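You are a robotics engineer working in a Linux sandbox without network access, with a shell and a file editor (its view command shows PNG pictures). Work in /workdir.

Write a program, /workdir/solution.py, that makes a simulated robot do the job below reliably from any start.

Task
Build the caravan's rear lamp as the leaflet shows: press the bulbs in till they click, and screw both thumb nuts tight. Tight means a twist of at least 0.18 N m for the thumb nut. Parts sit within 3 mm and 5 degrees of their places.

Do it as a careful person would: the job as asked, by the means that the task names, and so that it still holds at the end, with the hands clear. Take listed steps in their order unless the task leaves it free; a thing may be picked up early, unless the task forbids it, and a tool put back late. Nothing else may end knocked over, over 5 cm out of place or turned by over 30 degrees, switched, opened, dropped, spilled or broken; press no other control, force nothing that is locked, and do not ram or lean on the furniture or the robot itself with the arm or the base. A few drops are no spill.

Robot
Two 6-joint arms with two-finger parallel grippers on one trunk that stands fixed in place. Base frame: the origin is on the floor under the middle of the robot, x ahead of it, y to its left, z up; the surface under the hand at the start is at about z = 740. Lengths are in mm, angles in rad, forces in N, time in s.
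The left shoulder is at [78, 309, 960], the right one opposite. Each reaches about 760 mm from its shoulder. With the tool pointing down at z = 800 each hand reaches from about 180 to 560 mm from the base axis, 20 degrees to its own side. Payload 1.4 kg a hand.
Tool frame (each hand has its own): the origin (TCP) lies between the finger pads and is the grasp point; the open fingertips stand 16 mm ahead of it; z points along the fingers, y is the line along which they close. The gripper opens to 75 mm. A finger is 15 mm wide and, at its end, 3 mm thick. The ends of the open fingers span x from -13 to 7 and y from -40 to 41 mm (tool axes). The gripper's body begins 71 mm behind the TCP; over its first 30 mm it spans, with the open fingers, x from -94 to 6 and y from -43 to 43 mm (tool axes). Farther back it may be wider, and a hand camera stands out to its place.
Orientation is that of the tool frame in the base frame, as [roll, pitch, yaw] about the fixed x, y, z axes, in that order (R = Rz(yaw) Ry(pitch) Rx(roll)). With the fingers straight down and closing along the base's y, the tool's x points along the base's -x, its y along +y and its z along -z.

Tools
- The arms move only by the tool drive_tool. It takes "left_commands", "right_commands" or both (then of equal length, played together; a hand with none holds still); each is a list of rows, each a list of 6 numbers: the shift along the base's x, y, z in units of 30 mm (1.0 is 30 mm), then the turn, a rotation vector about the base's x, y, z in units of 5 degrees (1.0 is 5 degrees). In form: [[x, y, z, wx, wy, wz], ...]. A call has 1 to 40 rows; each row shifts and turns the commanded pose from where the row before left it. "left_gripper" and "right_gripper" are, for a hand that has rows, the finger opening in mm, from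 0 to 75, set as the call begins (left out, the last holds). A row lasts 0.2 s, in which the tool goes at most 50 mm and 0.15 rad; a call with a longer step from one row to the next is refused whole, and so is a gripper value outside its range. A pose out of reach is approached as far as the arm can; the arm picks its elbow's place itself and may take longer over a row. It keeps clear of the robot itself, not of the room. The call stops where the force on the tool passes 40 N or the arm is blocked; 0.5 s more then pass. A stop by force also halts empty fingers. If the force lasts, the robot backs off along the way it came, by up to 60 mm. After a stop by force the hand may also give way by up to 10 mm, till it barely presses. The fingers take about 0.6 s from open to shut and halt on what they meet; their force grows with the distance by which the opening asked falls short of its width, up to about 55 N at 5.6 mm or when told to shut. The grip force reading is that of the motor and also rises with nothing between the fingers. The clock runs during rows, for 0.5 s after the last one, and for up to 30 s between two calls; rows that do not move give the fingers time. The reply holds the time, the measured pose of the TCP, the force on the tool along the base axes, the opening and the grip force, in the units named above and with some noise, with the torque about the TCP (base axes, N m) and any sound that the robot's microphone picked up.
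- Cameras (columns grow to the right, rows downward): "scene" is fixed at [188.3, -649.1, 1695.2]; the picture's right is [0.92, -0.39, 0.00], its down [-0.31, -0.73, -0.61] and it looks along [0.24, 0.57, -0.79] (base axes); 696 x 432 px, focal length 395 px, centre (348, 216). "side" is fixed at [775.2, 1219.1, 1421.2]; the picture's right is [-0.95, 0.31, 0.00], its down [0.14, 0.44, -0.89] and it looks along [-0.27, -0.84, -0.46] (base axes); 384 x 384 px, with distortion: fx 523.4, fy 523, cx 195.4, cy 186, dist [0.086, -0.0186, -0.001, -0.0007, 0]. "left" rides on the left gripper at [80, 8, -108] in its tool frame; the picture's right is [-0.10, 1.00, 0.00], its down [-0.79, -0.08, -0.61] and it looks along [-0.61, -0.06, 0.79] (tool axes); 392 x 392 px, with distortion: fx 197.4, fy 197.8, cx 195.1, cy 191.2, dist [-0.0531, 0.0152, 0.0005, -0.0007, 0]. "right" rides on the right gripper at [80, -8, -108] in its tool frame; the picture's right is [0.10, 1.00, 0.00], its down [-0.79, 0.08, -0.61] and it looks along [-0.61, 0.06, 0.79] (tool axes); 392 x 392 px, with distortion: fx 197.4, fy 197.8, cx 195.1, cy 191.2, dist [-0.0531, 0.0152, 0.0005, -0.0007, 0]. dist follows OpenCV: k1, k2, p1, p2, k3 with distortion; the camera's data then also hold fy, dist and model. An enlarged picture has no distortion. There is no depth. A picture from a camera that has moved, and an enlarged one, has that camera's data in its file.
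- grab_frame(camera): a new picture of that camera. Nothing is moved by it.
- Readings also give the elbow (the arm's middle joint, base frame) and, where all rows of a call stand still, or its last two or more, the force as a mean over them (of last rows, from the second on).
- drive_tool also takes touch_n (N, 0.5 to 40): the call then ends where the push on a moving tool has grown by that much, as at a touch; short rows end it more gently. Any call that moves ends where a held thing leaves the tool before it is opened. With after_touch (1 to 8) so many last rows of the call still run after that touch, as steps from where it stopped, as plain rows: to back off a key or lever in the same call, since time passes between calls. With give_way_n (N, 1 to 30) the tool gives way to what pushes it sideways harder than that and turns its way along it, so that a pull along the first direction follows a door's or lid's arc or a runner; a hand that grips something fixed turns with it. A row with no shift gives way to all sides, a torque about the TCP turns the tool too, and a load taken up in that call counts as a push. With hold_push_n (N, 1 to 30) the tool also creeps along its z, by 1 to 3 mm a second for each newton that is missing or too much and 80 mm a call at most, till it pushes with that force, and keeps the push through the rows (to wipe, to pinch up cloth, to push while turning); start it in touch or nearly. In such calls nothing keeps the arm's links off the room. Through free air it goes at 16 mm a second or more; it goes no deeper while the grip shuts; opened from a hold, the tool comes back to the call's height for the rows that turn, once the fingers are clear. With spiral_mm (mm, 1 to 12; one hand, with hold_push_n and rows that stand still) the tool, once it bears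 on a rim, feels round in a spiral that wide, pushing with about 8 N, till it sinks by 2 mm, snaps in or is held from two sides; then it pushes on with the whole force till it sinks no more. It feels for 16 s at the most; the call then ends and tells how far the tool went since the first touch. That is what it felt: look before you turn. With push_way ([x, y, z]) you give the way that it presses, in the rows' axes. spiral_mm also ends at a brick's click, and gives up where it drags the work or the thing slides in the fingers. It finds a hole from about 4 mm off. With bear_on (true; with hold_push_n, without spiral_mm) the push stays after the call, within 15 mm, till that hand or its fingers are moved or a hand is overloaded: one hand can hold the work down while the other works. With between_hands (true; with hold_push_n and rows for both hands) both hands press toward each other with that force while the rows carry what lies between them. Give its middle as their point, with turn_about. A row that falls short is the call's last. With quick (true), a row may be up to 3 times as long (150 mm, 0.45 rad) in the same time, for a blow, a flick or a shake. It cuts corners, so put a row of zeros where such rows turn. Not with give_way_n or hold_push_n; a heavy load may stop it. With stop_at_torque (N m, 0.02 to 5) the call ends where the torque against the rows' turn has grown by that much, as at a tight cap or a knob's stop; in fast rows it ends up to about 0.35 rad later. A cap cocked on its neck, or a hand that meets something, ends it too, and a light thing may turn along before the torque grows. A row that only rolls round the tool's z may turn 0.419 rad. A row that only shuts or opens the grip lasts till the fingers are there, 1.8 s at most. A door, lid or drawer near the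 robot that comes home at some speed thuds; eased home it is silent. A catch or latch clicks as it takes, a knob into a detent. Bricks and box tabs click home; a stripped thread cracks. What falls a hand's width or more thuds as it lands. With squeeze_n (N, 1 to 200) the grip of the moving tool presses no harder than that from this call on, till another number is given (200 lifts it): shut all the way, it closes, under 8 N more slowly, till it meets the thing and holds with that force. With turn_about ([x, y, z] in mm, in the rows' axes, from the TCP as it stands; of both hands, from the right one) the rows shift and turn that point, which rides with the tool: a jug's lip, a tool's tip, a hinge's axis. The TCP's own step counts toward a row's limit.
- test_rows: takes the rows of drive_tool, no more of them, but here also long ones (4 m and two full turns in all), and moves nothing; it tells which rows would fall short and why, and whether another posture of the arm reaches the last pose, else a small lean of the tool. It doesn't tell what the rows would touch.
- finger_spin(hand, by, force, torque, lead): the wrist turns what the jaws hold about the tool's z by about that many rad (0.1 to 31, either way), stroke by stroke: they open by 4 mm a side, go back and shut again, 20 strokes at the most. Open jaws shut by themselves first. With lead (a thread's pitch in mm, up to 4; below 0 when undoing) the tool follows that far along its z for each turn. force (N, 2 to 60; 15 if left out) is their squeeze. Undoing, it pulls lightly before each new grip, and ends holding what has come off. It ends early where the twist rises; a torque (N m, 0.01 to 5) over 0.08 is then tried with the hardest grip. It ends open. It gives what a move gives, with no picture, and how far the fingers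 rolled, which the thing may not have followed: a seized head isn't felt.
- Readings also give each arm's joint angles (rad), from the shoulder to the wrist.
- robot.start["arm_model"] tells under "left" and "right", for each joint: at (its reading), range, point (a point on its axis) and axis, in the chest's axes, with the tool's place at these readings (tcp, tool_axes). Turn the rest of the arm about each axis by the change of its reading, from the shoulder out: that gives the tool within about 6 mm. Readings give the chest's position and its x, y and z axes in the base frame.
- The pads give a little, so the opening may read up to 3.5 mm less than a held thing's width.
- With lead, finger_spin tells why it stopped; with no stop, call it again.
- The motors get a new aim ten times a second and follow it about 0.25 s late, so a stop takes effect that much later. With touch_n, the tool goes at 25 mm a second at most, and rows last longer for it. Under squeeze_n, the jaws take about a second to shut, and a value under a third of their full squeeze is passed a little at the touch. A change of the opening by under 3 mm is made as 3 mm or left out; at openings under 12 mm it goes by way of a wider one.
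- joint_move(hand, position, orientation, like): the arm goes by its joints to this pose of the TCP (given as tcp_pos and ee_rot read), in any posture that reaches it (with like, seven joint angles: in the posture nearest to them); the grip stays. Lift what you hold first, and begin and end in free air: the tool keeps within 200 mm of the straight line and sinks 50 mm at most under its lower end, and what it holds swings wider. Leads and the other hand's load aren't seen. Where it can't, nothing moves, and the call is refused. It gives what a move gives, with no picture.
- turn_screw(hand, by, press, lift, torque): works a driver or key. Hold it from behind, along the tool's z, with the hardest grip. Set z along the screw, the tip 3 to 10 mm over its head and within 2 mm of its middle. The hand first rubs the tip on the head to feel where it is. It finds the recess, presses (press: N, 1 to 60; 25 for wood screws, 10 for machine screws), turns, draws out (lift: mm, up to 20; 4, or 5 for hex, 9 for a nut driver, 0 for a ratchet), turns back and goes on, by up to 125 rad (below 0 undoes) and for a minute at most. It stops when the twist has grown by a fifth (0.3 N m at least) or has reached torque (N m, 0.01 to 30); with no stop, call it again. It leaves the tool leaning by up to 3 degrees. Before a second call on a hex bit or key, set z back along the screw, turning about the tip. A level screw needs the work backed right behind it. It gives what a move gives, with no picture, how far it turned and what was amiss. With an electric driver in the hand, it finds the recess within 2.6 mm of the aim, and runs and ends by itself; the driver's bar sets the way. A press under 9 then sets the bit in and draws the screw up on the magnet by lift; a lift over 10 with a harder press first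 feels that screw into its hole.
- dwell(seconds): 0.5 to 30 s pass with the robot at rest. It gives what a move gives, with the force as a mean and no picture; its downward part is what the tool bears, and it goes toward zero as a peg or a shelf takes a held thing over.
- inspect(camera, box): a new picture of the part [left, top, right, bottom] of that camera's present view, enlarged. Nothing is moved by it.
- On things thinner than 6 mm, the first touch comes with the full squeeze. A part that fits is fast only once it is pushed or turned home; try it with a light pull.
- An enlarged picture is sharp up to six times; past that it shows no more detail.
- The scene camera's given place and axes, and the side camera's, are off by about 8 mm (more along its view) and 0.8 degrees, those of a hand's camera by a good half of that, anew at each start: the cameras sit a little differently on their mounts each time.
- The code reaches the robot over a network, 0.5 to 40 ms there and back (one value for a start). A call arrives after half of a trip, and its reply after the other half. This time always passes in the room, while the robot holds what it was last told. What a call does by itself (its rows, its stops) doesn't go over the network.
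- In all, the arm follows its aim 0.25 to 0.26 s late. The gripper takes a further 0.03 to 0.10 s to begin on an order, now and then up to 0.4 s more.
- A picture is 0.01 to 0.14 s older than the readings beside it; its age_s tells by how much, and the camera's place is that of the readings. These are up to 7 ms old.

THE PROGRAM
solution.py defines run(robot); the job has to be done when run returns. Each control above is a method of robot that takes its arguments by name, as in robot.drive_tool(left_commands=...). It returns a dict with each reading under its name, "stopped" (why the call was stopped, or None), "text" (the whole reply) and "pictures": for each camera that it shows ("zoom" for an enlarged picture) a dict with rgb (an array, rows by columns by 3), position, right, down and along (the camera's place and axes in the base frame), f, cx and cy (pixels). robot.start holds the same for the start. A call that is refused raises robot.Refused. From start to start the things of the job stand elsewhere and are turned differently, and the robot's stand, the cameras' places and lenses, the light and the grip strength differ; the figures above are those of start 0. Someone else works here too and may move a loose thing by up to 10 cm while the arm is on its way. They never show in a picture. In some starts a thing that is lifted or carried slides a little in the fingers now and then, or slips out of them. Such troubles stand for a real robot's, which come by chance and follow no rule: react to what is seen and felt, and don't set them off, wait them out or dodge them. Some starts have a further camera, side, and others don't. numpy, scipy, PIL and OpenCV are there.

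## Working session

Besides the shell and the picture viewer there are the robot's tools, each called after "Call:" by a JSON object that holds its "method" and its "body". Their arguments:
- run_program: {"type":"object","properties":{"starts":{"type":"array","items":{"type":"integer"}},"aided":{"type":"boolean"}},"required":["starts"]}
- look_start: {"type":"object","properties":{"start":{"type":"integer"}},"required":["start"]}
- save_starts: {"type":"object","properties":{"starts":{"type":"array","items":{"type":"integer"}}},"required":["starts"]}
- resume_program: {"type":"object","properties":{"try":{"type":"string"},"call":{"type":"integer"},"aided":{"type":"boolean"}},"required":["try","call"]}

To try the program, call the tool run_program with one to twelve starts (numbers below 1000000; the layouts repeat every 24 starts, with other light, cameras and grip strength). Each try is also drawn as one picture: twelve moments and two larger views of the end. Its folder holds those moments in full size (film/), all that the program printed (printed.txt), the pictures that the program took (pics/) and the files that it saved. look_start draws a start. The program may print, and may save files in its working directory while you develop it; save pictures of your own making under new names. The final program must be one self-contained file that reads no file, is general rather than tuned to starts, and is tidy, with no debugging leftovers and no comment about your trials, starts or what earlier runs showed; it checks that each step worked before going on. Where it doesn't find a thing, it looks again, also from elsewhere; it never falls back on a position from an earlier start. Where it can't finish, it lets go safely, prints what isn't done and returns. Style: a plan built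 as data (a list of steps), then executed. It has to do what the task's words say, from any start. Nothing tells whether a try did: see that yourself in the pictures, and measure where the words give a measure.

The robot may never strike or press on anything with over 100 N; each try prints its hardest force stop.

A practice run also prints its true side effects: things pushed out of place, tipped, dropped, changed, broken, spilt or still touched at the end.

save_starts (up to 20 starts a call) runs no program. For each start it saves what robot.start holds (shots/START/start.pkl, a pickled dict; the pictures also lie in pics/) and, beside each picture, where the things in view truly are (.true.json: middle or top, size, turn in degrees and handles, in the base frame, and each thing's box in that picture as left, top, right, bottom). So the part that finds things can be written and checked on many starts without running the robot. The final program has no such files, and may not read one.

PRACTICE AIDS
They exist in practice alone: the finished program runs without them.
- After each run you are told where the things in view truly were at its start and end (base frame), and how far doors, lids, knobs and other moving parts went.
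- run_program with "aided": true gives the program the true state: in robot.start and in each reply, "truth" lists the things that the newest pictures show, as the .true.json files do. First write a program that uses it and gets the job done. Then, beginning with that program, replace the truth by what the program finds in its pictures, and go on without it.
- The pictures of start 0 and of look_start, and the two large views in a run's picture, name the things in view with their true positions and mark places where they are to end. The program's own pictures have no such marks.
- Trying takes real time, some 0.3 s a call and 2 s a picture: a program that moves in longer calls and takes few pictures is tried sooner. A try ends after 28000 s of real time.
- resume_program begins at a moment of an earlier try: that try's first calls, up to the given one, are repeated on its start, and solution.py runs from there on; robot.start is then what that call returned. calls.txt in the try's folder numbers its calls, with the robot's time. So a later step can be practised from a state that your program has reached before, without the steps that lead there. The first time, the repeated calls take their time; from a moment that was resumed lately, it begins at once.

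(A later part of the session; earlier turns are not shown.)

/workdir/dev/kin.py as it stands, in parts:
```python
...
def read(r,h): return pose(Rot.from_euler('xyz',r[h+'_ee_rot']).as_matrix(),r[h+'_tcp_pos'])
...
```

Call:
{"method": "run_program", "body": {"starts": [108,110,114,116,121,124,127,129,131,133]}}

```text
start 108: the program ran to its end; ended at 2320 s after 1513 calls; force stops 0; side effects: none; picture: runs/060_start108/film.png
truly, at the start (base frame, mm): lamp reflector middle [548.0, 389.0, 751.0], turned -18.0 degrees; orange lens middle [587.0, -177.0, 769.0], turned 31.0 degrees; lamp reflector middle [518.0, 578.0, 751.0], turned -116.0 degrees; red lens middle [449.0, 344.0, 769.0], turned -151.0 degrees; lamp reflector middle [774.0, -176.0, 751.0], turned 68.0 degrees; white lens middle [518.0, 481.0, 769.0], turned 106.0 degrees; lamp reflector middle [365.0, -4.0, 751.0], turned 38.0 degrees; red lens middle [335.0, -147.0, 769.0], turned 14.0 degrees; lens frame middle [625.0, 100.0, 746.0], turned -88.0 degrees; light bulb middle [379.0, -362.0, 751.0], turned 9.0 degrees; light bulb middle [453.0, -359.0, 751.0], turned -2.0 degrees; light bulb middle [620.0, -288.0, 751.0], turned -44.0 degrees; light bulb middle [690.0, -151.0, 751.0], turned 145.0 degrees; thumb nut middle [333.0, 444.0, 748.0], turned 149.0 degrees; thumb nut middle [634.0, 587.0, 748.0], turned 71.0 degrees; bulb holder middle [540.0, -305.0, 748.0], turned -90.0 degrees
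truly, at the end (base frame, mm): lamp reflector middle [494.0, 131.0, 776.0], turned -29.0 degrees; orange lens middle [311.0, 10.0, 768.0], turned 19.0 degrees; lamp reflector middle [494.0, 193.0, 776.0], turned 11.0 degrees; red lens middle [449.0, 344.0, 769.0], turned -151.0 degrees; lamp reflector middle [495.0, 8.0, 776.0], turned 156.0 degrees; white lens middle [518.0, 481.0, 769.0], turned 106.0 degrees; lamp reflector middle [495.0, 69.0, 776.0], turned -51.0 degrees; red lens middle [335.0, -147.0, 769.0], turned 14.0 degrees; lens frame middle [625.0, 100.0, 746.0], turned -88.0 degrees; light bulb middle [495.0, 131.0, 788.0], turned -167.0 degrees; light bulb middle [495.0, 69.0, 788.0], turned -148.0 degrees; light bulb middle [495.0, 193.0, 788.0], turned -158.0 degrees; light bulb middle [495.0, 7.0, 788.0], turned 168.0 degrees; thumb nut middle [333.0, 444.0, 748.0], turned 149.0 degrees; thumb nut middle [634.0, 587.0, 748.0], turned 71.0 degrees; bulb holder middle [538.0, -307.0, 748.0], turned -91.0 degrees
orange lens over bulb 1: the orange lens has slipped out of the fingers
orange lens over bulb 1: the orange lens does not go into its seat
orange lens over bulb 1: the orange lens does not go into its seat
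orange lens over bulb 1: the orange lens does not go into its seat
orange lens over bulb 1: the orange lens does not go into its seat
orange lens over bulb 1: the fingers closed to 61.8 mm on the orange lens
Not done: orange lens over bulb 1; red lens over bulb 2; white lens over bulb 3; red lens over bulb 4; frame over the lenses; thumb nut 1 on its stud; thumb nut 1 tight; thumb nut 2 on its stud; thumb nut 2 tight; lamp looked over

start 110: the program ran to its end; ended at 1983 s after 1164 calls; force stops 0; side effects: none; picture: runs/060_start110/film.png
truly, at the start (base frame, mm): lamp reflector middle [724.0, 389.0, 751.0], turned 95.0 degrees; orange lens middle [483.0, -236.0, 769.0], turned -87.0 degrees; lamp reflector middle [297.0, 226.0, 751.0], turned 122.0 degrees; red lens middle [517.0, 380.0, 769.0], turned 20.0 degrees; lamp reflector middle [572.0, -181.0, 751.0], turned -79.0 degrees; white lens middle [578.0, 557.0, 769.0], turned 23.0 degrees; lamp reflector middle [788.0, -354.0, 751.0], turned 157.0 degrees; red lens middle [316.0, -114.0, 769.0], turned 175.0 degrees; lens frame middle [668.0, 59.0, 746.0], turned -93.0 degrees; light bulb middle [498.0, -429.0, 751.0], turned 61.0 degrees; light bulb middle [565.0, -472.0, 751.0], turned -166.0 degrees; light bulb middle [294.0, -271.0, 751.0], turned -91.0 degrees; light bulb middle [588.0, -288.0, 751.0], turned -56.0 degrees; thumb nut middle [415.0, 499.0, 748.0], turned 35.0 degrees; thumb nut middle [581.0, 301.0, 748.0], turned 59.0 degrees; bulb holder middle [540.0, -355.0, 748.0], turned -90.0 degrees
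truly, at the end (base frame, mm): lamp reflector middle [495.0, 144.0, 776.0], turned 30.0 degrees; orange lens middle [495.0, 143.0, 789.0], turned -90.0 degrees; lamp reflector middle [494.0, 81.0, 776.0], turned -9.0 degrees; red lens middle [495.0, 82.0, 789.0], turned -90.0 degrees; lamp reflector middle [495.0, 20.0, 776.0], turned -56.0 degrees; white lens middle [495.0, 19.0, 789.0], turned -90.0 degrees; lamp reflector middle [494.0, -43.0, 776.0], turned -90.0 degrees; red lens middle [495.0, -42.0, 789.0], turned -90.0 degrees; lens frame middle [496.0, 50.0, 770.0], turned 90.0 degrees; light bulb middle [495.0, 19.0, 788.0], turned 177.0 degrees; light bulb middle [495.0, -43.0, 788.0], turned 179.0 degrees; light bulb middle [495.0, 81.0, 788.0], turned 180.0 degrees; light bulb middle [495.0, 143.0, 788.0], turned 166.0 degrees; thumb nut middle [495.0, 210.0, 784.0], turned -69.0 degrees; thumb nut middle [495.0, -110.0, 784.0], turned -20.0 degrees; bulb holder middle [527.0, -351.0, 748.0], turned -93.0 degrees
frame over the lenses: the frame has slipped out of the fingers
The lamp is built.

start 114: the program ran to its end; ended at 2226 s after 1364 calls; force stops 0; side effects: none; picture: runs/060_start114/film.png
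truly, at the start (base frame, mm): lamp reflector middle [376.0, 99.0, 751.0], turned 100.0 degrees; orange lens middle [804.0, -301.0, 769.0], turned -63.0 degrees; lamp reflector middle [423.0, 284.0, 751.0], turned -86.0 degrees; red lens middle [448.0, 369.0, 769.0], turned -50.0 degrees; lamp reflector middle [301.0, -92.0, 751.0], turned 13.0 degrees; white lens middle [661.0, 357.0, 769.0], turned 76.0 degrees; lamp reflector middle [372.0, -342.0, 751.0], turned 14.0 degrees; red lens middle [570.0, -268.0, 769.0], turned -113.0 degrees; lens frame middle [626.0, 22.0, 746.0], turned -95.0 degrees; light bulb middle [662.0, -428.0, 751.0], turned -81.0 degrees; light bulb middle [460.0, -445.0, 751.0], turned -64.0 degrees; light bulb middle [495.0, -232.0, 751.0], turned -128.0 degrees; light bulb middle [425.0, -69.0, 751.0], turned 36.0 degrees; thumb nut middle [537.0, 366.0, 748.0], turned 110.0 degrees; thumb nut middle [297.0, 183.0, 748.0], turned -113.0 degrees; bulb holder middle [540.0, -355.0, 748.0], turned -90.0 degrees
truly, at the end (base frame, mm): lamp reflector middle [494.0, 81.0, 776.0], turned 14.0 degrees; orange lens middle [495.0, 143.0, 789.0], turned -90.0 degrees; lamp reflector middle [494.0, 143.0, 776.0], turned -78.0 degrees; red lens middle [495.0, 81.0, 789.0], turned -90.0 degrees; lamp reflector middle [495.0, 20.0, 776.0], turned 70.0 degrees; white lens middle [495.0, 19.0, 789.0], turned 90.0 degrees; lamp reflector middle [494.0, -43.0, 776.0], turned 109.0 degrees; red lens middle [495.0, -43.0, 789.0], turned -90.0 degrees; lens frame middle [495.0, 50.0, 770.0], turned -90.0 degrees; light bulb middle [495.0, -43.0, 788.0], turned -102.0 degrees; light bulb middle [495.0, 19.0, 788.0], turned -154.0 degrees; light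 bulb middle [495.0, 81.0, 788.0], turned 170.0 degrees; light bulb middle [495.0, 143.0, 788.0], turned 146.0 degrees; thumb nut middle [495.0, 210.0, 784.0], turned -70.0 degrees; thumb nut middle [495.0, -110.0, 784.0], turned 26.0 degrees; bulb holder middle [540.0, -355.0, 748.0], turned -90.0 degrees
bulb 1 in its socket: the bulb does not go into its seat
bulb 4 in its socket: the bulb is not where it was
The lamp is built.

start 116: the program ran to its end; ended at 1934 s after 1111 calls; force stops 0; side effects: none; picture: runs/060_start116/film.png
truly, at the start (base frame, mm): lamp reflector middle [416.0, 66.0, 751.0], turned 95.0 degrees; orange lens middle [591.0, -484.0, 769.0], turned -131.0 degrees; lamp reflector middle [455.0, 294.0, 751.0], turned -148.0 degrees; red lens middle [333.0, 167.0, 769.0], turned -123.0 degrees; lamp reflector middle [773.0, -235.0, 751.0], turned 116.0 degrees; white lens middle [380.0, 480.0, 769.0], turned -161.0 degrees; lamp reflector middle [564.0, -220.0, 751.0], turned -81.0 degrees; red lens middle [349.0, -49.0, 769.0], turned -55.0 degrees; lens frame middle [628.0, 86.0, 746.0], turned -94.0 degrees; light bulb middle [383.0, -223.0, 751.0], turned -141.0 degrees; light bulb middle [735.0, -388.0, 751.0], turned -161.0 degrees; light bulb middle [489.0, -272.0, 751.0], turned -66.0 degrees; light bulb middle [729.0, -141.0, 751.0], turned 62.0 degrees; thumb nut middle [663.0, 376.0, 748.0], turned 111.0 degrees; thumb nut middle [504.0, 400.0, 748.0], turned -107.0 degrees; bulb holder middle [540.0, -355.0, 748.0], turned -90.0 degrees
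truly, at the end (base frame, mm): lamp reflector middle [494.0, 81.0, 776.0], turned 9.0 degrees; orange lens middle [495.0, 143.0, 789.0], turned -90.0 degrees; lamp reflector middle [494.0, 144.0, 776.0], turned 124.0 degrees; red lens middle [495.0, 81.0, 789.0], turned 90.0 degrees; lamp reflector middle [494.0, -43.0, 776.0], turned -138.0 degrees; white lens middle [495.0, 20.0, 789.0], turned 90.0 degrees; lamp reflector middle [494.0, 19.0, 776.0], turned -1.0 degrees; red lens middle [495.0, -42.0, 789.0], turned -90.0 degrees; lens frame middle [494.0, 51.0, 770.0], turned 90.0 degrees; light bulb middle [495.0, 81.0, 788.0], turned 179.0 degrees; light bulb middle [495.0, -43.0, 788.0], turned -128.0 degrees; light bulb middle [495.0, 19.0, 788.0], turned 143.0 degrees; light bulb middle [495.0, 143.0, 788.0], turned -157.0 degrees; thumb nut middle [495.0, -110.0, 784.0], turned 30.0 degrees; thumb nut middle [495.0, 210.0, 784.0], turned 149.0 degrees; bulb holder middle [540.0, -355.0, 748.0], turned -90.0 degrees
The lamp is built.

start 121: the program ran to its end; ended at 1919 s after 1102 calls; force stops 0; side effects: none; picture: runs/060_start121/film.png
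truly, at the start (base frame, mm): lamp reflector middle [673.0, 331.0, 751.0], turned 49.0 degrees; orange lens middle [394.0, 60.0, 769.0], turned -69.0 degrees; lamp reflector middle [440.0, 567.0, 751.0], turned 98.0 degrees; red lens middle [649.0, 449.0, 769.0], turned 105.0 degrees; lamp reflector middle [683.0, -3.0, 751.0], turned -8.0 degrees; white lens middle [517.0, 445.0, 769.0], turned 7.0 degrees; lamp reflector middle [291.0, 30.0, 751.0], turned -52.0 degrees; red lens middle [301.0, -263.0, 769.0], turned -1.0 degrees; lens frame middle [587.0, 100.0, 746.0], turned 90.0 degrees; light bulb middle [717.0, -248.0, 751.0], turned 77.0 degrees; light bulb middle [454.0, -221.0, 751.0], turned -117.0 degrees; light bulb middle [528.0, -126.0, 751.0], turned -64.0 degrees; light bulb middle [410.0, -145.0, 751.0], turned -89.0 degrees; thumb nut middle [361.0, 232.0, 748.0], turned -62.0 degrees; thumb nut middle [388.0, 462.0, 748.0], turned -11.0 degrees; bulb holder middle [540.0, -305.0, 748.0], turned -90.0 degrees
truly, at the end (base frame, mm): lamp reflector middle [494.0, 131.0, 776.0], turned -25.0 degrees; orange lens middle [495.0, 193.0, 789.0], turned -90.0 degrees; lamp reflector middle [494.0, 193.0, 776.0], turned -68.0 degrees; red lens middle [495.0, 8.0, 789.0], turned 90.0 degrees; lamp reflector middle [494.0, 8.0, 776.0], turned 79.0 degrees; white lens middle [495.0, 70.0, 789.0], turned -90.0 degrees; lamp reflector middle [494.0, 69.0, 776.0], turned -3.0 degrees; red lens middle [495.0, 131.0, 789.0], turned -90.0 degrees; lens frame middle [495.0, 99.0, 770.0], turned 90.0 degrees; light bulb middle [495.0, 7.0, 788.0], turned 145.0 degrees; light bulb middle [495.0, 69.0, 788.0], turned -159.0 degrees; light bulb middle [495.0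, 193.0, 788.0], turned 177.0 degrees; light bulb middle [495.0, 131.0, 788.0], turned 145.0 degrees; thumb nut middle [495.0, -60.0, 784.0], turned -35.0 degrees; thumb nut middle [495.0, 260.0, 784.0], turned 62.0 degrees; bulb holder middle [540.0, -305.0, 748.0], turned -90.0 degrees
reflector 1 over its socket: the reflector is not where it was
The lamp is built.

start 124: the program ran to its end; ended at 2299 s after 1381 calls; force stops 0; side effects: none; picture: runs/060_start124/film.png
truly, at the start (base frame, mm): lamp reflector middle [699.0, 459.0, 751.0], turned 95.0 degrees; orange lens middle [494.0, -342.0, 769.0], turned 179.0 degrees; lamp reflector middle [409.0, 475.0, 751.0], turned -35.0 degrees; red lens middle [366.0, 151.0, 769.0], turned -26.0 degrees; lamp reflector middle [334.0, -92.0, 751.0], turned 67.0 degrees; white lens middle [566.0, 257.0, 769.0], turned -157.0 degrees; lamp reflector middle [340.0, -435.0, 751.0], turned 7.0 degrees; red lens middle [687.0, -345.0, 769.0], turned -5.0 degrees; lens frame middle [601.0, -23.0, 746.0], turned 92.0 degrees; light bulb middle [630.0, -523.0, 751.0], turned -168.0 degrees; light bulb middle [471.0, -526.0, 751.0], turned 25.0 degrees; light bulb middle [696.0, -436.0, 751.0], turned -32.0 degrees; light bulb middle [405.0, -452.0, 751.0], turned 170.0 degrees; thumb nut middle [654.0, 210.0, 748.0], turned -148.0 degrees; thumb nut middle [451.0, 314.0, 748.0], turned 57.0 degrees; bulb holder middle [540.0, -455.0, 748.0], turned -90.0 degrees
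truly, at the end (base frame, mm): lamp reflector middle [494.0, -19.0, 776.0], turned 30.0 degrees; orange lens middle [495.0, 43.0, 789.0], turned -90.0 degrees; lamp reflector middle [494.0, 43.0, 776.0], turned -128.0 degrees; red lens middle [495.0, -19.0, 789.0], turned -90.0 degrees; lamp reflector middle [495.0, -82.0, 776.0], turned 155.0 degrees; white lens middle [495.0, -81.0, 789.0], turned -90.0 degrees; lamp reflector middle [494.0, -143.0, 776.0], turned 99.0 degrees; red lens middle [495.0, -143.0, 789.0], turned 90.0 degrees; lens frame middle [496.0, -51.0, 770.0], turned 90.0 degrees; light bulb middle [495.0, -143.0, 788.0], turned -146.0 degrees; light bulb middle [495.0, -81.0, 788.0], turned 176.0 degrees; light bulb middle [495.0, 43.0, 788.0], turned -152.0 degrees; thumb nut middle [495.0, -210.0, 784.0], turned 33.0 degrees; thumb nut middle [495.0, 110.0, 784.0], turned -47.0 degrees; bulb holder middle [540.0, -455.0, 748.0], turned -90.0 degrees
frame over the lenses: the frame has slipped out of the fingers
thumb nut 2 on its stud: the thumb nut has slipped out of the fingers
thumb nut 2 on its stud: the thumb nut has slipped out of the fingers
The lamp is built.

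start 127: the program ran to its end; ended at 2036 s after 1171 calls; force stops 0; side effects: none; picture: runs/060_start127/film.png
truly, at the start (base frame, mm): lamp reflector middle [547.0, 208.0, 751.0], turned 118.0 degrees; orange lens middle [318.0, -190.0, 769.0], turned -166.0 degrees; lamp reflector middle [316.0, 39.0, 751.0], turned 140.0 degrees; red lens middle [462.0, 289.0, 769.0], turned -12.0 degrees; lamp reflector middle [350.0, -437.0, 751.0], turned -57.0 degrees; white lens middle [269.0, 177.0, 769.0], turned -35.0 degrees; lamp reflector middle [436.0, -320.0, 751.0], turned 90.0 degrees; red lens middle [605.0, -571.0, 769.0], turned -86.0 degrees; lens frame middle [632.0, -49.0, 746.0], turned -84.0 degrees; light bulb middle [625.0, -382.0, 751.0], turned -15.0 degrees; light bulb middle [577.0, -271.0, 751.0], turned 61.0 degrees; light bulb middle [728.0, -309.0, 751.0], turned 62.0 degrees; light bulb middle [679.0, -446.0, 751.0], turned 46.0 degrees; thumb nut middle [513.0, 398.0, 748.0], turned 97.0 degrees; thumb nut middle [698.0, 257.0, 748.0], turned -36.0 degrees; bulb holder middle [540.0, -455.0, 748.0], turned -90.0 degrees
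truly, at the end (base frame, mm): lamp reflector middle [494.0, 43.0, 776.0], turned 27.0 degrees; orange lens middle [495.0, 43.0, 789.0], turned 90.0 degrees; lamp reflector middle [495.0, -18.0, 776.0], turned -170.0 degrees; red lens middle [495.0, -19.0, 789.0], turned -90.0 degrees; lamp reflector middle [494.0, -143.0, 776.0], turned 38.0 degrees; white lens middle [495.0, -81.0, 789.0], turned -90.0 degrees; lamp reflector middle [494.0, -81.0, 776.0], turned -178.0 degrees; red lens middle [495.0, -143.0, 789.0], turned 90.0 degrees; lens frame middle [495.0, -50.0, 770.0], turned -90.0 degrees; light bulb middle [495.0, -19.0, 788.0], turned 167.0 degrees; light bulb middle [495.0, 43.0, 788.0], turned 129.0 degrees; light bulb middle [495.0, -143.0, 788.0], turned -161.0 degrees; light bulb middle [495.0, -81.0, 788.0], turned -168.0 degrees; thumb nut middle [495.0, 110.0, 784.0], turned -10.0 degrees; thumb nut middle [495.0, -210.0, 784.0], turned -100.0 degrees; bulb holder middle [540.0, -455.0, 748.0], turned -90.0 degrees
bulb 1 in its socket: the fingers closed to 0.0 mm on the bulb
The lamp is built.

start 129: the program ran to its end; ended at 1822 s after 1024 calls; force stops 0; side effects: none; picture: runs/060_start129/film.png
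truly, at the start (base frame, mm): lamp reflector middle [624.0, 456.0, 751.0], turned 50.0 degrees; orange lens middle [407.0, -455.0, 769.0], turned -109.0 degrees; lamp reflector middle [350.0, 231.0, 751.0], turned -147.0 degrees; red lens middle [420.0, 421.0, 769.0], turned 147.0 degrees; lamp reflector middle [388.0, 10.0, 751.0], turned 175.0 degrees; white lens middle [683.0, 319.0, 769.0], turned 164.0 degrees; lamp reflector middle [314.0, -105.0, 751.0], turned -83.0 degrees; red lens middle [529.0, -323.0, 769.0], turned 167.0 degrees; lens frame middle [625.0, 61.0, 746.0], turned -89.0 degrees; light bulb middle [639.0, -231.0, 751.0], turned -77.0 degrees; light bulb middle [783.0, -395.0, 751.0], turned -59.0 degrees; light bulb middle [457.0, -254.0, 751.0], turned -69.0 degrees; light bulb middle [351.0, -174.0, 751.0], turned -146.0 degrees; thumb nut middle [375.0, 127.0, 748.0], turned 54.0 degrees; thumb nut middle [698.0, 417.0, 748.0], turned 62.0 degrees; bulb holder middle [540.0, -405.0, 748.0], turned -90.0 degrees
truly, at the end (base frame, mm): lamp reflector middle [495.0, 93.0, 776.0], turned -43.0 degrees; orange lens middle [495.0, 93.0, 789.0], turned 90.0 degrees; lamp reflector middle [494.0, 31.0, 776.0], turned 127.0 degrees; red lens middle [495.0, 31.0, 789.0], turned 90.0 degrees; lamp reflector middle [495.0, -30.0, 776.0], turned -102.0 degrees; white lens middle [495.0, -31.0, 789.0], turned 90.0 degrees; lamp reflector middle [494.0, -92.0, 776.0], turned -29.0 degrees; red lens middle [495.0, -92.0, 789.0], turned -90.0 degrees; lens frame middle [495.0, -1.0, 770.0], turned -90.0 degrees; light bulb middle [495.0, -31.0, 788.0], turned -173.0 degrees; light bulb middle [495.0, -93.0, 788.0], turned 175.0 degrees; light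 bulb middle [495.0, 31.0, 788.0], turned 126.0 degrees; light bulb middle [495.0, 93.0, 788.0], turned -175.0 degrees; thumb nut middle [495.0, -160.0, 784.0], turned -16.0 degrees; thumb nut middle [495.0, 160.0, 784.0], turned -57.0 degrees; bulb holder middle [540.0, -405.0, 748.0], turned -90.0 degrees
The lamp is built.

start 131: the program ran to its end; ended at 1901 s after 1073 calls; force stops 0; side effects: none; picture: runs/060_start131/film.png
truly, at the start (base frame, mm): lamp reflector middle [344.0, 43.0, 751.0], turned -34.0 degrees; orange lens middle [284.0, -373.0, 769.0], turned -163.0 degrees; lamp reflector middle [568.0, 288.0, 751.0], turned 76.0 degrees; red lens middle [532.0, 488.0, 769.0], turned 154.0 degrees; lamp reflector middle [403.0, -429.0, 751.0], turned -171.0 degrees; white lens middle [371.0, 292.0, 769.0], turned -30.0 degrees; lamp reflector middle [732.0, -311.0, 751.0], turned 27.0 degrees; red lens middle [534.0, -331.0, 769.0], turned 27.0 degrees; lens frame middle [639.0, 48.0, 746.0], turned -89.0 degrees; light bulb middle [732.0, -473.0, 751.0], turned 147.0 degrees; light bulb middle [434.0, -319.0, 751.0], turned -140.0 degrees; light bulb middle [566.0, -552.0, 751.0], turned -55.0 degrees; light bulb middle [630.0, -385.0, 751.0], turned -37.0 degrees; thumb nut middle [407.0, 156.0, 748.0], turned 159.0 degrees; thumb nut middle [535.0, 383.0, 748.0], turned 89.0 degrees; bulb holder middle [540.0, -455.0, 748.0], turned -90.0 degrees
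truly, at the end (base frame, mm): lamp reflector middle [494.0, -19.0, 776.0], turned 60.0 degrees; orange lens middle [495.0, 43.0, 789.0], turned -90.0 degrees; lamp reflector middle [495.0, 43.0, 776.0], turned -20.0 degrees; red lens middle [495.0, -19.0, 789.0], turned 90.0 degrees; lamp reflector middle [494.0, -143.0, 776.0], turned -82.0 degrees; white lens middle [495.0, -81.0, 789.0], turned 90.0 degrees; lamp reflector middle [494.0, -81.0, 776.0], turned 156.0 degrees; red lens middle [495.0, -143.0, 789.0], turned 90.0 degrees; lens frame middle [495.0, -51.0, 770.0], turned -90.0 degrees; light bulb middle [495.0, -143.0, 788.0], turned 154.0 degrees; light bulb middle [495.0, 43.0, 788.0], turned -158.0 degrees; light bulb middle [495.0, -19.0, 788.0], turned 140.0 degrees; thumb nut middle [495.0, -210.0, 784.0], turned -157.0 degrees; thumb nut middle [495.0, 110.0, 784.0], turned -97.0 degrees; bulb holder middle [540.0, -455.0, 748.0], turned -90.0 degrees
The lamp is built.

start 133: the program ran to its end; ended at 1928 s after 1143 calls; force stops 0; side effects: none; picture: runs/060_start133/film.png
truly, at the start (base frame, mm): lamp reflector middle [558.0, 404.0, 751.0], turned -5.0 degrees; orange lens middle [353.0, 29.0, 769.0], turned -10.0 degrees; lamp reflector middle [435.0, 574.0, 751.0], turned -171.0 degrees; red lens middle [608.0, 274.0, 769.0], turned -79.0 degrees; lamp reflector middle [370.0, 131.0, 751.0], turned -162.0 degrees; white lens middle [379.0, 357.0, 769.0], turned -80.0 degrees; lamp reflector middle [350.0, -91.0, 751.0], turned -37.0 degrees; red lens middle [668.0, -226.0, 769.0], turned 12.0 degrees; lens frame middle [641.0, 20.0, 746.0], turned -88.0 degrees; light bulb middle [486.0, -222.0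, 751.0], turned -108.0 degrees; light bulb middle [420.0, -95.0, 752.0], turned -122.0 degrees; light bulb middle [385.0, -372.0, 751.0], turned -109.0 degrees; light bulb middle [588.0, -423.0, 751.0], turned -133.0 degrees; thumb nut middle [519.0, 299.0, 748.0], turned -1.0 degrees; thumb nut middle [379.0, 219.0, 748.0], turned 13.0 degrees; bulb holder middle [540.0, -355.0, 748.0], turned -90.0 degrees
truly, at the end (base frame, mm): lamp reflector middle [494.0, 81.0, 776.0], turned 79.0 degrees; orange lens middle [495.0, 143.0, 789.0], turned -90.0 degrees; lamp reflector middle [494.0, 143.0, 776.0], turned 90.0 degrees; red lens middle [495.0, 81.0, 789.0], turned 90.0 degrees; lamp reflector middle [494.0, 19.0, 776.0], turned 121.0 degrees; white lens middle [495.0, 19.0, 789.0], turned 90.0 degrees; lamp reflector middle [495.0, -44.0, 776.0], turned 58.0 degrees; red lens middle [495.0, -42.0, 789.0], turned 90.0 degrees; lens frame middle [495.0, 50.0, 770.0], turned -90.0 degrees; light bulb middle [495.0, 81.0, 788.0], turned -112.0 degrees; light bulb middle [495.0, -43.0, 788.0], turned -172.0 degrees; thumb nut middle [495.0, 210.0, 784.0], turned -103.0 degrees; thumb nut middle [495.0, -110.0, 784.0], turned 42.0 degrees; bulb holder middle [540.0, -355.0, 748.0], turned -90.0 degrees
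reflector 2 over its socket: the reflector does not go into its seat
The lamp is built.
```

```bash
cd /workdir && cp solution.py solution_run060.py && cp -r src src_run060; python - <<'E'
import glob,cv2,numpy as np
fs=sorted(glob.glob('/workdir/runs/060_start108/pics/*.png')); print(len(fs),fs[-1])
sel=[]
for f in fs[-175:]:
    im=cv2.imread(f); h,w=im.shape[:2]; c=im[h//3:2*h//3,w//3:2*w//3].reshape(-1,3).astype(float)
    if ((c[:,2]>1.6*c[:,1])&(c[:,1]>1.5*c[:,0])).mean()>.6: sel.append(f)
sel=[sel[i] for i in np.linspace(0,len(sel)-1,8).astype(int)]; print([s[-12:] for s in sel])
t=[cv2.resize(cv2.imread(f),(300,300)) for f in sel]; cv2.imwrite('/tmp/m.png',np.vstack([np.hstack(t[:4]),np.hstack(t[4:])]))
E
grep -n "left the tool" runs/060_start108/calls.txt | head -2
```

```text
384 /workdir/runs/060_start108/pics/999_zoom.png
['568_zoom.png', '671_zoom.png', '744_zoom.png', '773_zoom.png', '826_zoom.png', '882_zoom.png', '956_zoom.png', '999_zoom.png']
```

View /tmp/m.png

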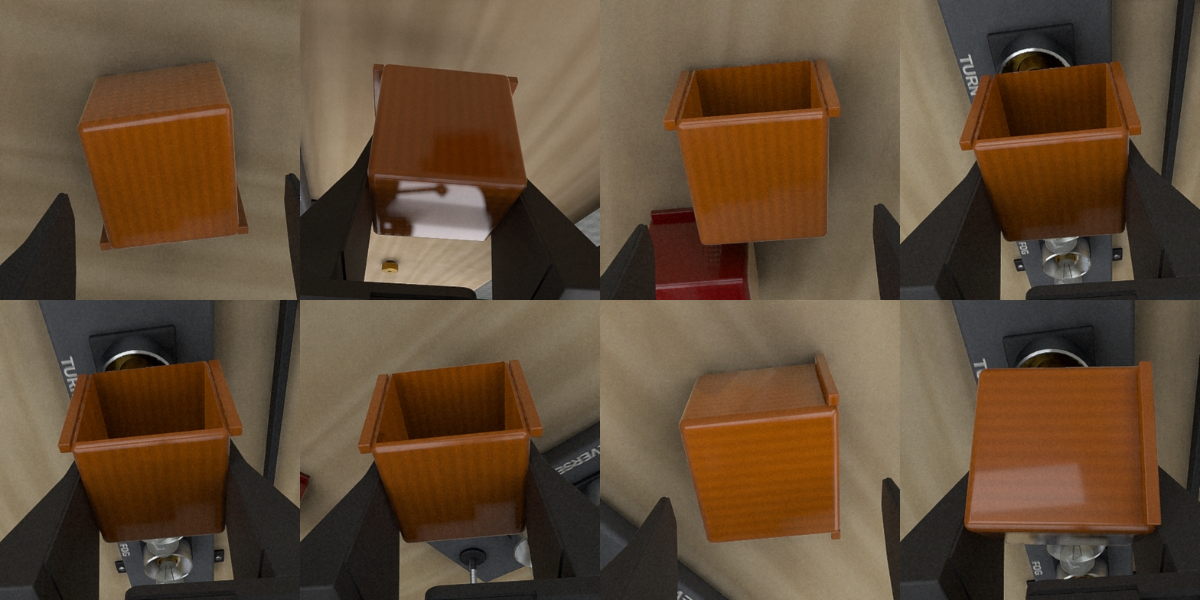

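```bash
cd /workdir && cmp solution.py solution_run060.py && echo same && wc -l solution.py && python -c "import ast;ast.parse(open('solution.py').read());print('parses')" && grep -n "open(\|np.load\|pickle\|truth\|imwrite\|\.save(" solution.py; ls; ls runs | tail -12; wc -l src/*.py
```

```text
same
1817 solution.py
parses
dev
final_candidate.py
pics
runs
shots
solution.py
solution_run060.py
src
src_bak1
src_bak2
src_bak3
src_bak4
src_bak5
src_bak6
src_run060
start0
tools
059_start96
059_start97
060_start108
060_start110
060_start114
060_start116
060_start121
060_start124
060_start127
060_start129
060_start131
060_start133
  128 src/a_geometry.py
  224 src/b_vision.py
   26 src/c_shapes.py
  284 src/d_arm.py
   62 src/e_room.py
   84 src/f_kit.py
  169 src/g_finding.py
  252 src/h_grasps.py
  211 src/i_bench.py
  270 src/j_hands.py
  135 src/k_job.py
 1845 total
```

```bash
cd /workdir && cat src/a_geometry.py src/c_shapes.py src/f_kit.py
```

```text
"""Builds the caravan's rear lamp: reflectors, bulbs, lenses, frame and thumb nuts, in the leaflet's order.

The hand cameras find every part by fitting its outline, and sights of the lamp's base calibrate both arms.
PLAN, at the end of the file, lists the steps; each checks its own result and is tried again after a trouble.
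Lengths are in mm, angles in rad unless said otherwise, and poses are 4 x 4 matrices.
"""
import copy
import functools
import itertools
from dataclasses import dataclass, field, replace

import cv2
import numpy as np
from numpy.linalg import inv, norm
from scipy.spatial import ConvexHull

# ---------------------------------------------------------------- geometry

TABLE = 740.0
DEG = np.pi / 180
UP = np.array([0.0, 0.0, 1.0])
RANDOM = np.random.default_rng(1)


class Trouble(Exception):
    """A step did not work; the message says what was seen or felt."""


def turn(axis, angle):
    """Rotations about axis 0, 1 or 2, for one angle or an array of them."""
    c, s = np.cos(angle), np.sin(angle)
    i, j = (axis + 1) % 3, (axis + 2) % 3
    R = np.zeros(np.shape(angle) + (3, 3))
    R[..., axis, axis] = 1
    R[..., i, i], R[..., j, j], R[..., j, i], R[..., i, j] = c, c, s, -s
    return R


def pose(p=(0, 0, 0), R=np.eye(3)):
    p = np.asarray(p, float)
    T = np.zeros(np.broadcast_shapes(p.shape[:-1], R.shape[:-2]) + (4, 4))
    T[..., :3, :3], T[..., :3, 3], T[..., 3, 3] = R, p, 1
    return T


def exp(x):
    """The pose of a six-vector: rotation vector, then shift."""
    return pose(x[3:], cv2.Rodrigues(np.array(x[:3], float))[0])


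def log(T):
    R = T[:3, :3]
    v = np.array([R[2, 1] - R[1, 2], R[0, 2] - R[2, 0], R[1, 0] - R[0, 1]]) / 2
    angle = np.arctan2(norm(v), (np.trace(R) - 1) / 2)
    return np.r_[v / np.sinc(angle / np.pi), T[:3, 3]]


def moved(T, X):
    """Points X as placed by the pose T, or by each of several poses."""
    X = np.asarray(X, float)
    if X.ndim == 1:
        return T[..., :3, :3] @ X + T[..., :3, 3]
    return X @ np.swapaxes(T[..., :3, :3], -1, -2) + T[..., None, :3, 3]


def raised(T, dz):
    return pose([0, 0, dz]) @ T


def on_table(x, y, yaw=0.0):
    return pose([x, y, TABLE], turn(2, yaw))


def yaw_of(T):
    return np.arctan2(T[1, 0], T[0, 0])


def leaning(heading, lean):
    """Fingers down and closing level, tipped toward the heading by lean; the camera trails."""
    return turn(2, heading) @ turn(1, np.pi - np.asarray(lean))


def between(A, B, share):
    """The pose that share of the way from A to B, on a straight line."""
    return A @ exp(log(inv(A) @ B) * share)


def slopes(f, x, step=1e-4):
    y = f(x)
    return np.array([(f(x + step * e) - y) / step for e in np.eye(len(x))]).T


# Joints are counted alike for both arms: waist, shoulder, elbow, pitch, side, roll.
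SIDE = {"right": 1, "left": -1}
HUB, UPPER, FORE, WRIST, CRANK = 20.0, 264.0, 252.25, 74.0, 0.2402
TCP = np.array([44.0, 0.0, 166.3])
LOW = np.array([-2.4, -1.2, 0.55, -1.50, -1.45, -2.02])
STRETCH = 0.13       # how much straighter still the elbow may be for a far part; then the force reading runs wild
HIGH = np.array([2.4, 1.95, 2.95, 1.50, 1.45, 2.02])


def waist(hand):
    return np.array([60.0, -300.0 * SIDE[hand], 960.0])


def forward(hand, q):
    q = np.moveaxis(np.asarray(q), -1, 0)
    angles = q[1], q[1] + q[2] - CRANK, q[1] + q[2] + q[3]
    r = HUB + sum(n * np.sin(a) for n, a in zip((UPPER, FORE, WRIST), angles))
    z = sum(n * np.cos(a) for n, a in zip((UPPER, FORE, WRIST), angles))
    R = turn(2, q[0]) @ turn(1, angles[2]) @ turn(0, q[4]) @ turn(2, q[5])
    return pose(waist(hand) + np.stack([r * np.cos(q[0]), r * np.sin(q[0]), z], -1) + R @ TCP, R)


def inverse(hand, T):
    """Joint angles for tool poses; out of reach, the elbow comes out beyond straight."""
    W = T[..., :3, 3] - T[..., :3, :3] @ TCP - waist(hand)
    swing = np.arctan2(W[..., 1], W[..., 0])
    M = turn(2, -swing) @ T[..., :3, :3]
    pitch = np.arctan2(M[..., 0, 2], M[..., 2, 2]) % (2 * np.pi)
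    r = np.hypot(W[..., 0], W[..., 1]) - HUB - WRIST * np.sin(pitch)
    z = W[..., 2] - WRIST * np.cos(pitch)
    bend = np.arccos(np.clip((r * r + z * z - UPPER ** 2 - FORE ** 2) / (2 * UPPER * FORE), -1, 1))
    shoulder = np.arctan2(r, z) - np.arctan2(FORE * np.sin(bend), UPPER + FORE * np.cos(bend))
    return np.stack([swing, shoulder, bend + CRANK, pitch - shoulder - bend - CRANK,
                     -np.arcsin(M[..., 1, 2]), np.arctan2(M[..., 1, 0], M[..., 1, 1])], -1)


# ---------------------------------------------------------------- the kit and the gripper

SOCKETS = (93.0, 31.0, -31.0, -93.0)     # along the lamp, from its left end
STUDS = (160.0, -160.0)
DECK, PAD_TOP, SOCKET_TOP, STUD_TOP = 20.0, 25.0, 38.0, 50.0

LAMP = [block(95.7, 363.6, (0, 19.3), rounding=3.2, cue="slate", weight=0.4)]
for y in SOCKETS:
    LAMP += [block(49.9, 49.9, (19.6, 24.3), (0, y), rounding=1.5, cue="dark"),
             drum(18.8, (25, 37.8), (0, y), rounding=0.75, cue="brass", weight=0.7)]
for y in STUDS:
    LAMP += [drum(24, (DECK, 23), (0, y), cue="dark"), drum(5.8, (36, STUD_TOP), (0, y), cue="light", weight=0.5)]
    LAMP += [block(15.7, 21.4, (0, 3), (x, y * 15 / 16), cue="dark", weight=0.4) for x in (-53.8, 53.8)]

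GRIPPER_BODY = Solid(list(itertools.product((-94, 9), (-70, 70), (-60, -110))))


def gripper(opening):
    """Bodies that cover the gripper in its own camera's view, in the tool's frame."""
    tip = [(x, y, 17.5) for x in (-13, 5) for y in (-1, 4)]
    shank = [(x, y, -22) for x in (-25, 8) for y in (-1, 10)]
    root = [(x, y, z) for x, z in ((9, -42), (9, -70), (-90, -70)) for y in (-1, 31)]
    return [GRIPPER_BODY] + [Solid([(x, s * (opening / 2 + y), z) for x, y, z in piece])
                             for s in (-1, 1) for piece in (tip + shank, shank + root)]


# ---------------------------------------------------------------- the kit


@dataclass(eq=False)
class Kind:
    name: str
    number: int
    shape: list          # what the cameras see
    lumps: list          # what the hands keep clear of
    tint: str            # its colour against the table
    level: float         # the height at which that colour is sought
    period: float        # the turn about the vertical after which it looks much the same (degrees; 0: any)
    rest: np.ndarray = field(default_factory=pose)      # how it lies on the table
    righter: object = None                              # if it has fallen over: the kind that is one move nearer upright

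    def outline(self):
        """The shape for pictures with any background."""
        shape = [copy.copy(solid) for solid in self.shape]
        for solid in shape:
            solid.cue, solid.glossy = solid.cue and "any", False
        return shape


@dataclass(eq=False)
class Thing:
    kind: Kind
    T: np.ndarray
    fitted: bool = False


def lens_kind(colour, number, cue, tint):
    shape = [block(55.6, 55.6, (0, 57.6), rounding=2.6, cue=cue, glossy=True)]
    shape += [block(55, 4, (0, 3.8), (0, y), cue=cue) for y in (-29.8, 29.8)]
    return Kind(colour + " lens", number, shape, [lump(56, 56, (0, 58)), lump(56, 64, (0, 4))], tint, 32, 90)


BASE = Kind("lamp base", 1, LAMP, [lump(96, 364, (0, DECK)), lump(50, 236, (0, PAD_TOP))]
            + [lump(20, 20, (0, SOCKET_TOP), (0, y), 10) for y in SOCKETS]
            + [lump(14, 14, (0, STUD_TOP), (0, y), 7) for y in STUDS], "dark", DECK, 180)
LEAFLET = Kind("leaflet", 1, [block(110, 420, (-1, 0), (55, 0), cue="grey"), block(225, 424, (-1, 4), (212, 0))],
               [lump(325, 420, (-150, 0), (162, 0))], "pale", 12, 360, pose(R=turn(1, -55 * DEG)))
FRAME = Kind("frame", 1, [block(258, 6.6, (0.2, 11.1), (0, y), cue="dark") for y in (-32.2, 32.2)]
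             + [block(7.5, 70, (0.2, 11.1), (x, 0), cue="dark") for x in (-125.2, 125.2)]
             + [block(55, 35.5, (0, 11.2), (x, 0), cue="dark") for x in (-149.4, 149.4)],
             [lump(259, 72, (0, 12)), lump(356, 36, (0, 12))], "dark", 6, 180)
HOLDER = Kind("bulb holder", 1, [block(43.6, 135.5, (0, 15.6), cue="dark")], [lump(44, 136, (0, 16))], "dark", 8, 180)
ORANGE, RED = lens_kind("orange", 1, "red", "orange"), lens_kind("red", 2, "red", "red")
WHITE = lens_kind("white", 1, "grey", "pale")
LENS_BODY = [block(56, 56, (0, 58))]
REFLECTOR = Kind("reflector", 4, [drum(45.3, (22.2,), cue="grey"), drum(45, (0, 21))],
                 [lump(46, 46, (0, 22), corner=23)], "pale", 22, 0)
NUT = Kind("thumb nut", 2, [rings([(16, 4.5), (27.9, 6), (27.9, 15), (26.4, 16)], cue="warm"),
                            drum(16, (0, 4.5), cue="any", weight=0.7),
                            *(drum(6.9, (z,), cue="any", weight=3) for z in (0, 16))],
           [lump(28, 28, (0, 16), corner=14)], "brass", 11, 0)
GLASS = 33.5         # the middle of a bulb's glass, above its foot
BULB = Kind("bulb", 4, [rings([(15, 19.9), (24.5, 28.1), (24.9, GLASS), (24.2, 38.1), (13.5, 44.2), (8, 45.4)], cue="grey"),
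                        drum(14.8, (0, 19.9), cue="grey")],
            [lump(25, 25, (21, 46), corner=12.5), lump(15, 15, (0, 21), corner=7.5)], "pale", 11, 360,
            pose([0, 0, 12.6], turn(1, 81 * DEG)) @ pose([0, 0, -GLASS]))
LENSES = (RED, ORANGE, WHITE)
LOOSE = (LEAFLET, FRAME, HOLDER, RED, ORANGE, WHITE, REFLECTOR, NUT, BULB)
STAND = Thing(Kind("robot's stand", 1, [block(400, 1200, (0, 160))], [lump(440, 1200, (0, 180))], "dark", 0, 0),
              on_table(-40, 0))
UNSEEN = Thing(Kind("table before it is looked over", 1, [], [lump(2000, 2000, (0, 60)), lump(600, 2000, (0, 280), (1000, 0))],
                    "dark", 0, 0), on_table(0, 0))


def fallen(righter, tilt):
    """The thumb nut as it lies when tilted so."""
    R = turn(1, tilt * DEG)
    low = (np.vstack([solid.points for solid in NUT.shape]) @ R[2]).min()
    return replace(NUT, rest=pose([-10 * R[0, 2], 0, -low], R), period=360 * (tilt < 180), righter=righter)


NUT_ON_SIDE = fallen(NUT, 90)
FALLEN_NUTS = (fallen(NUT_ON_SIDE, 180), NUT_ON_SIDE, fallen(NUT, 45))


def ways_to_lie(kind):
    return (NUT, *FALLEN_NUTS) if kind.name == NUT.name else (kind,)
```

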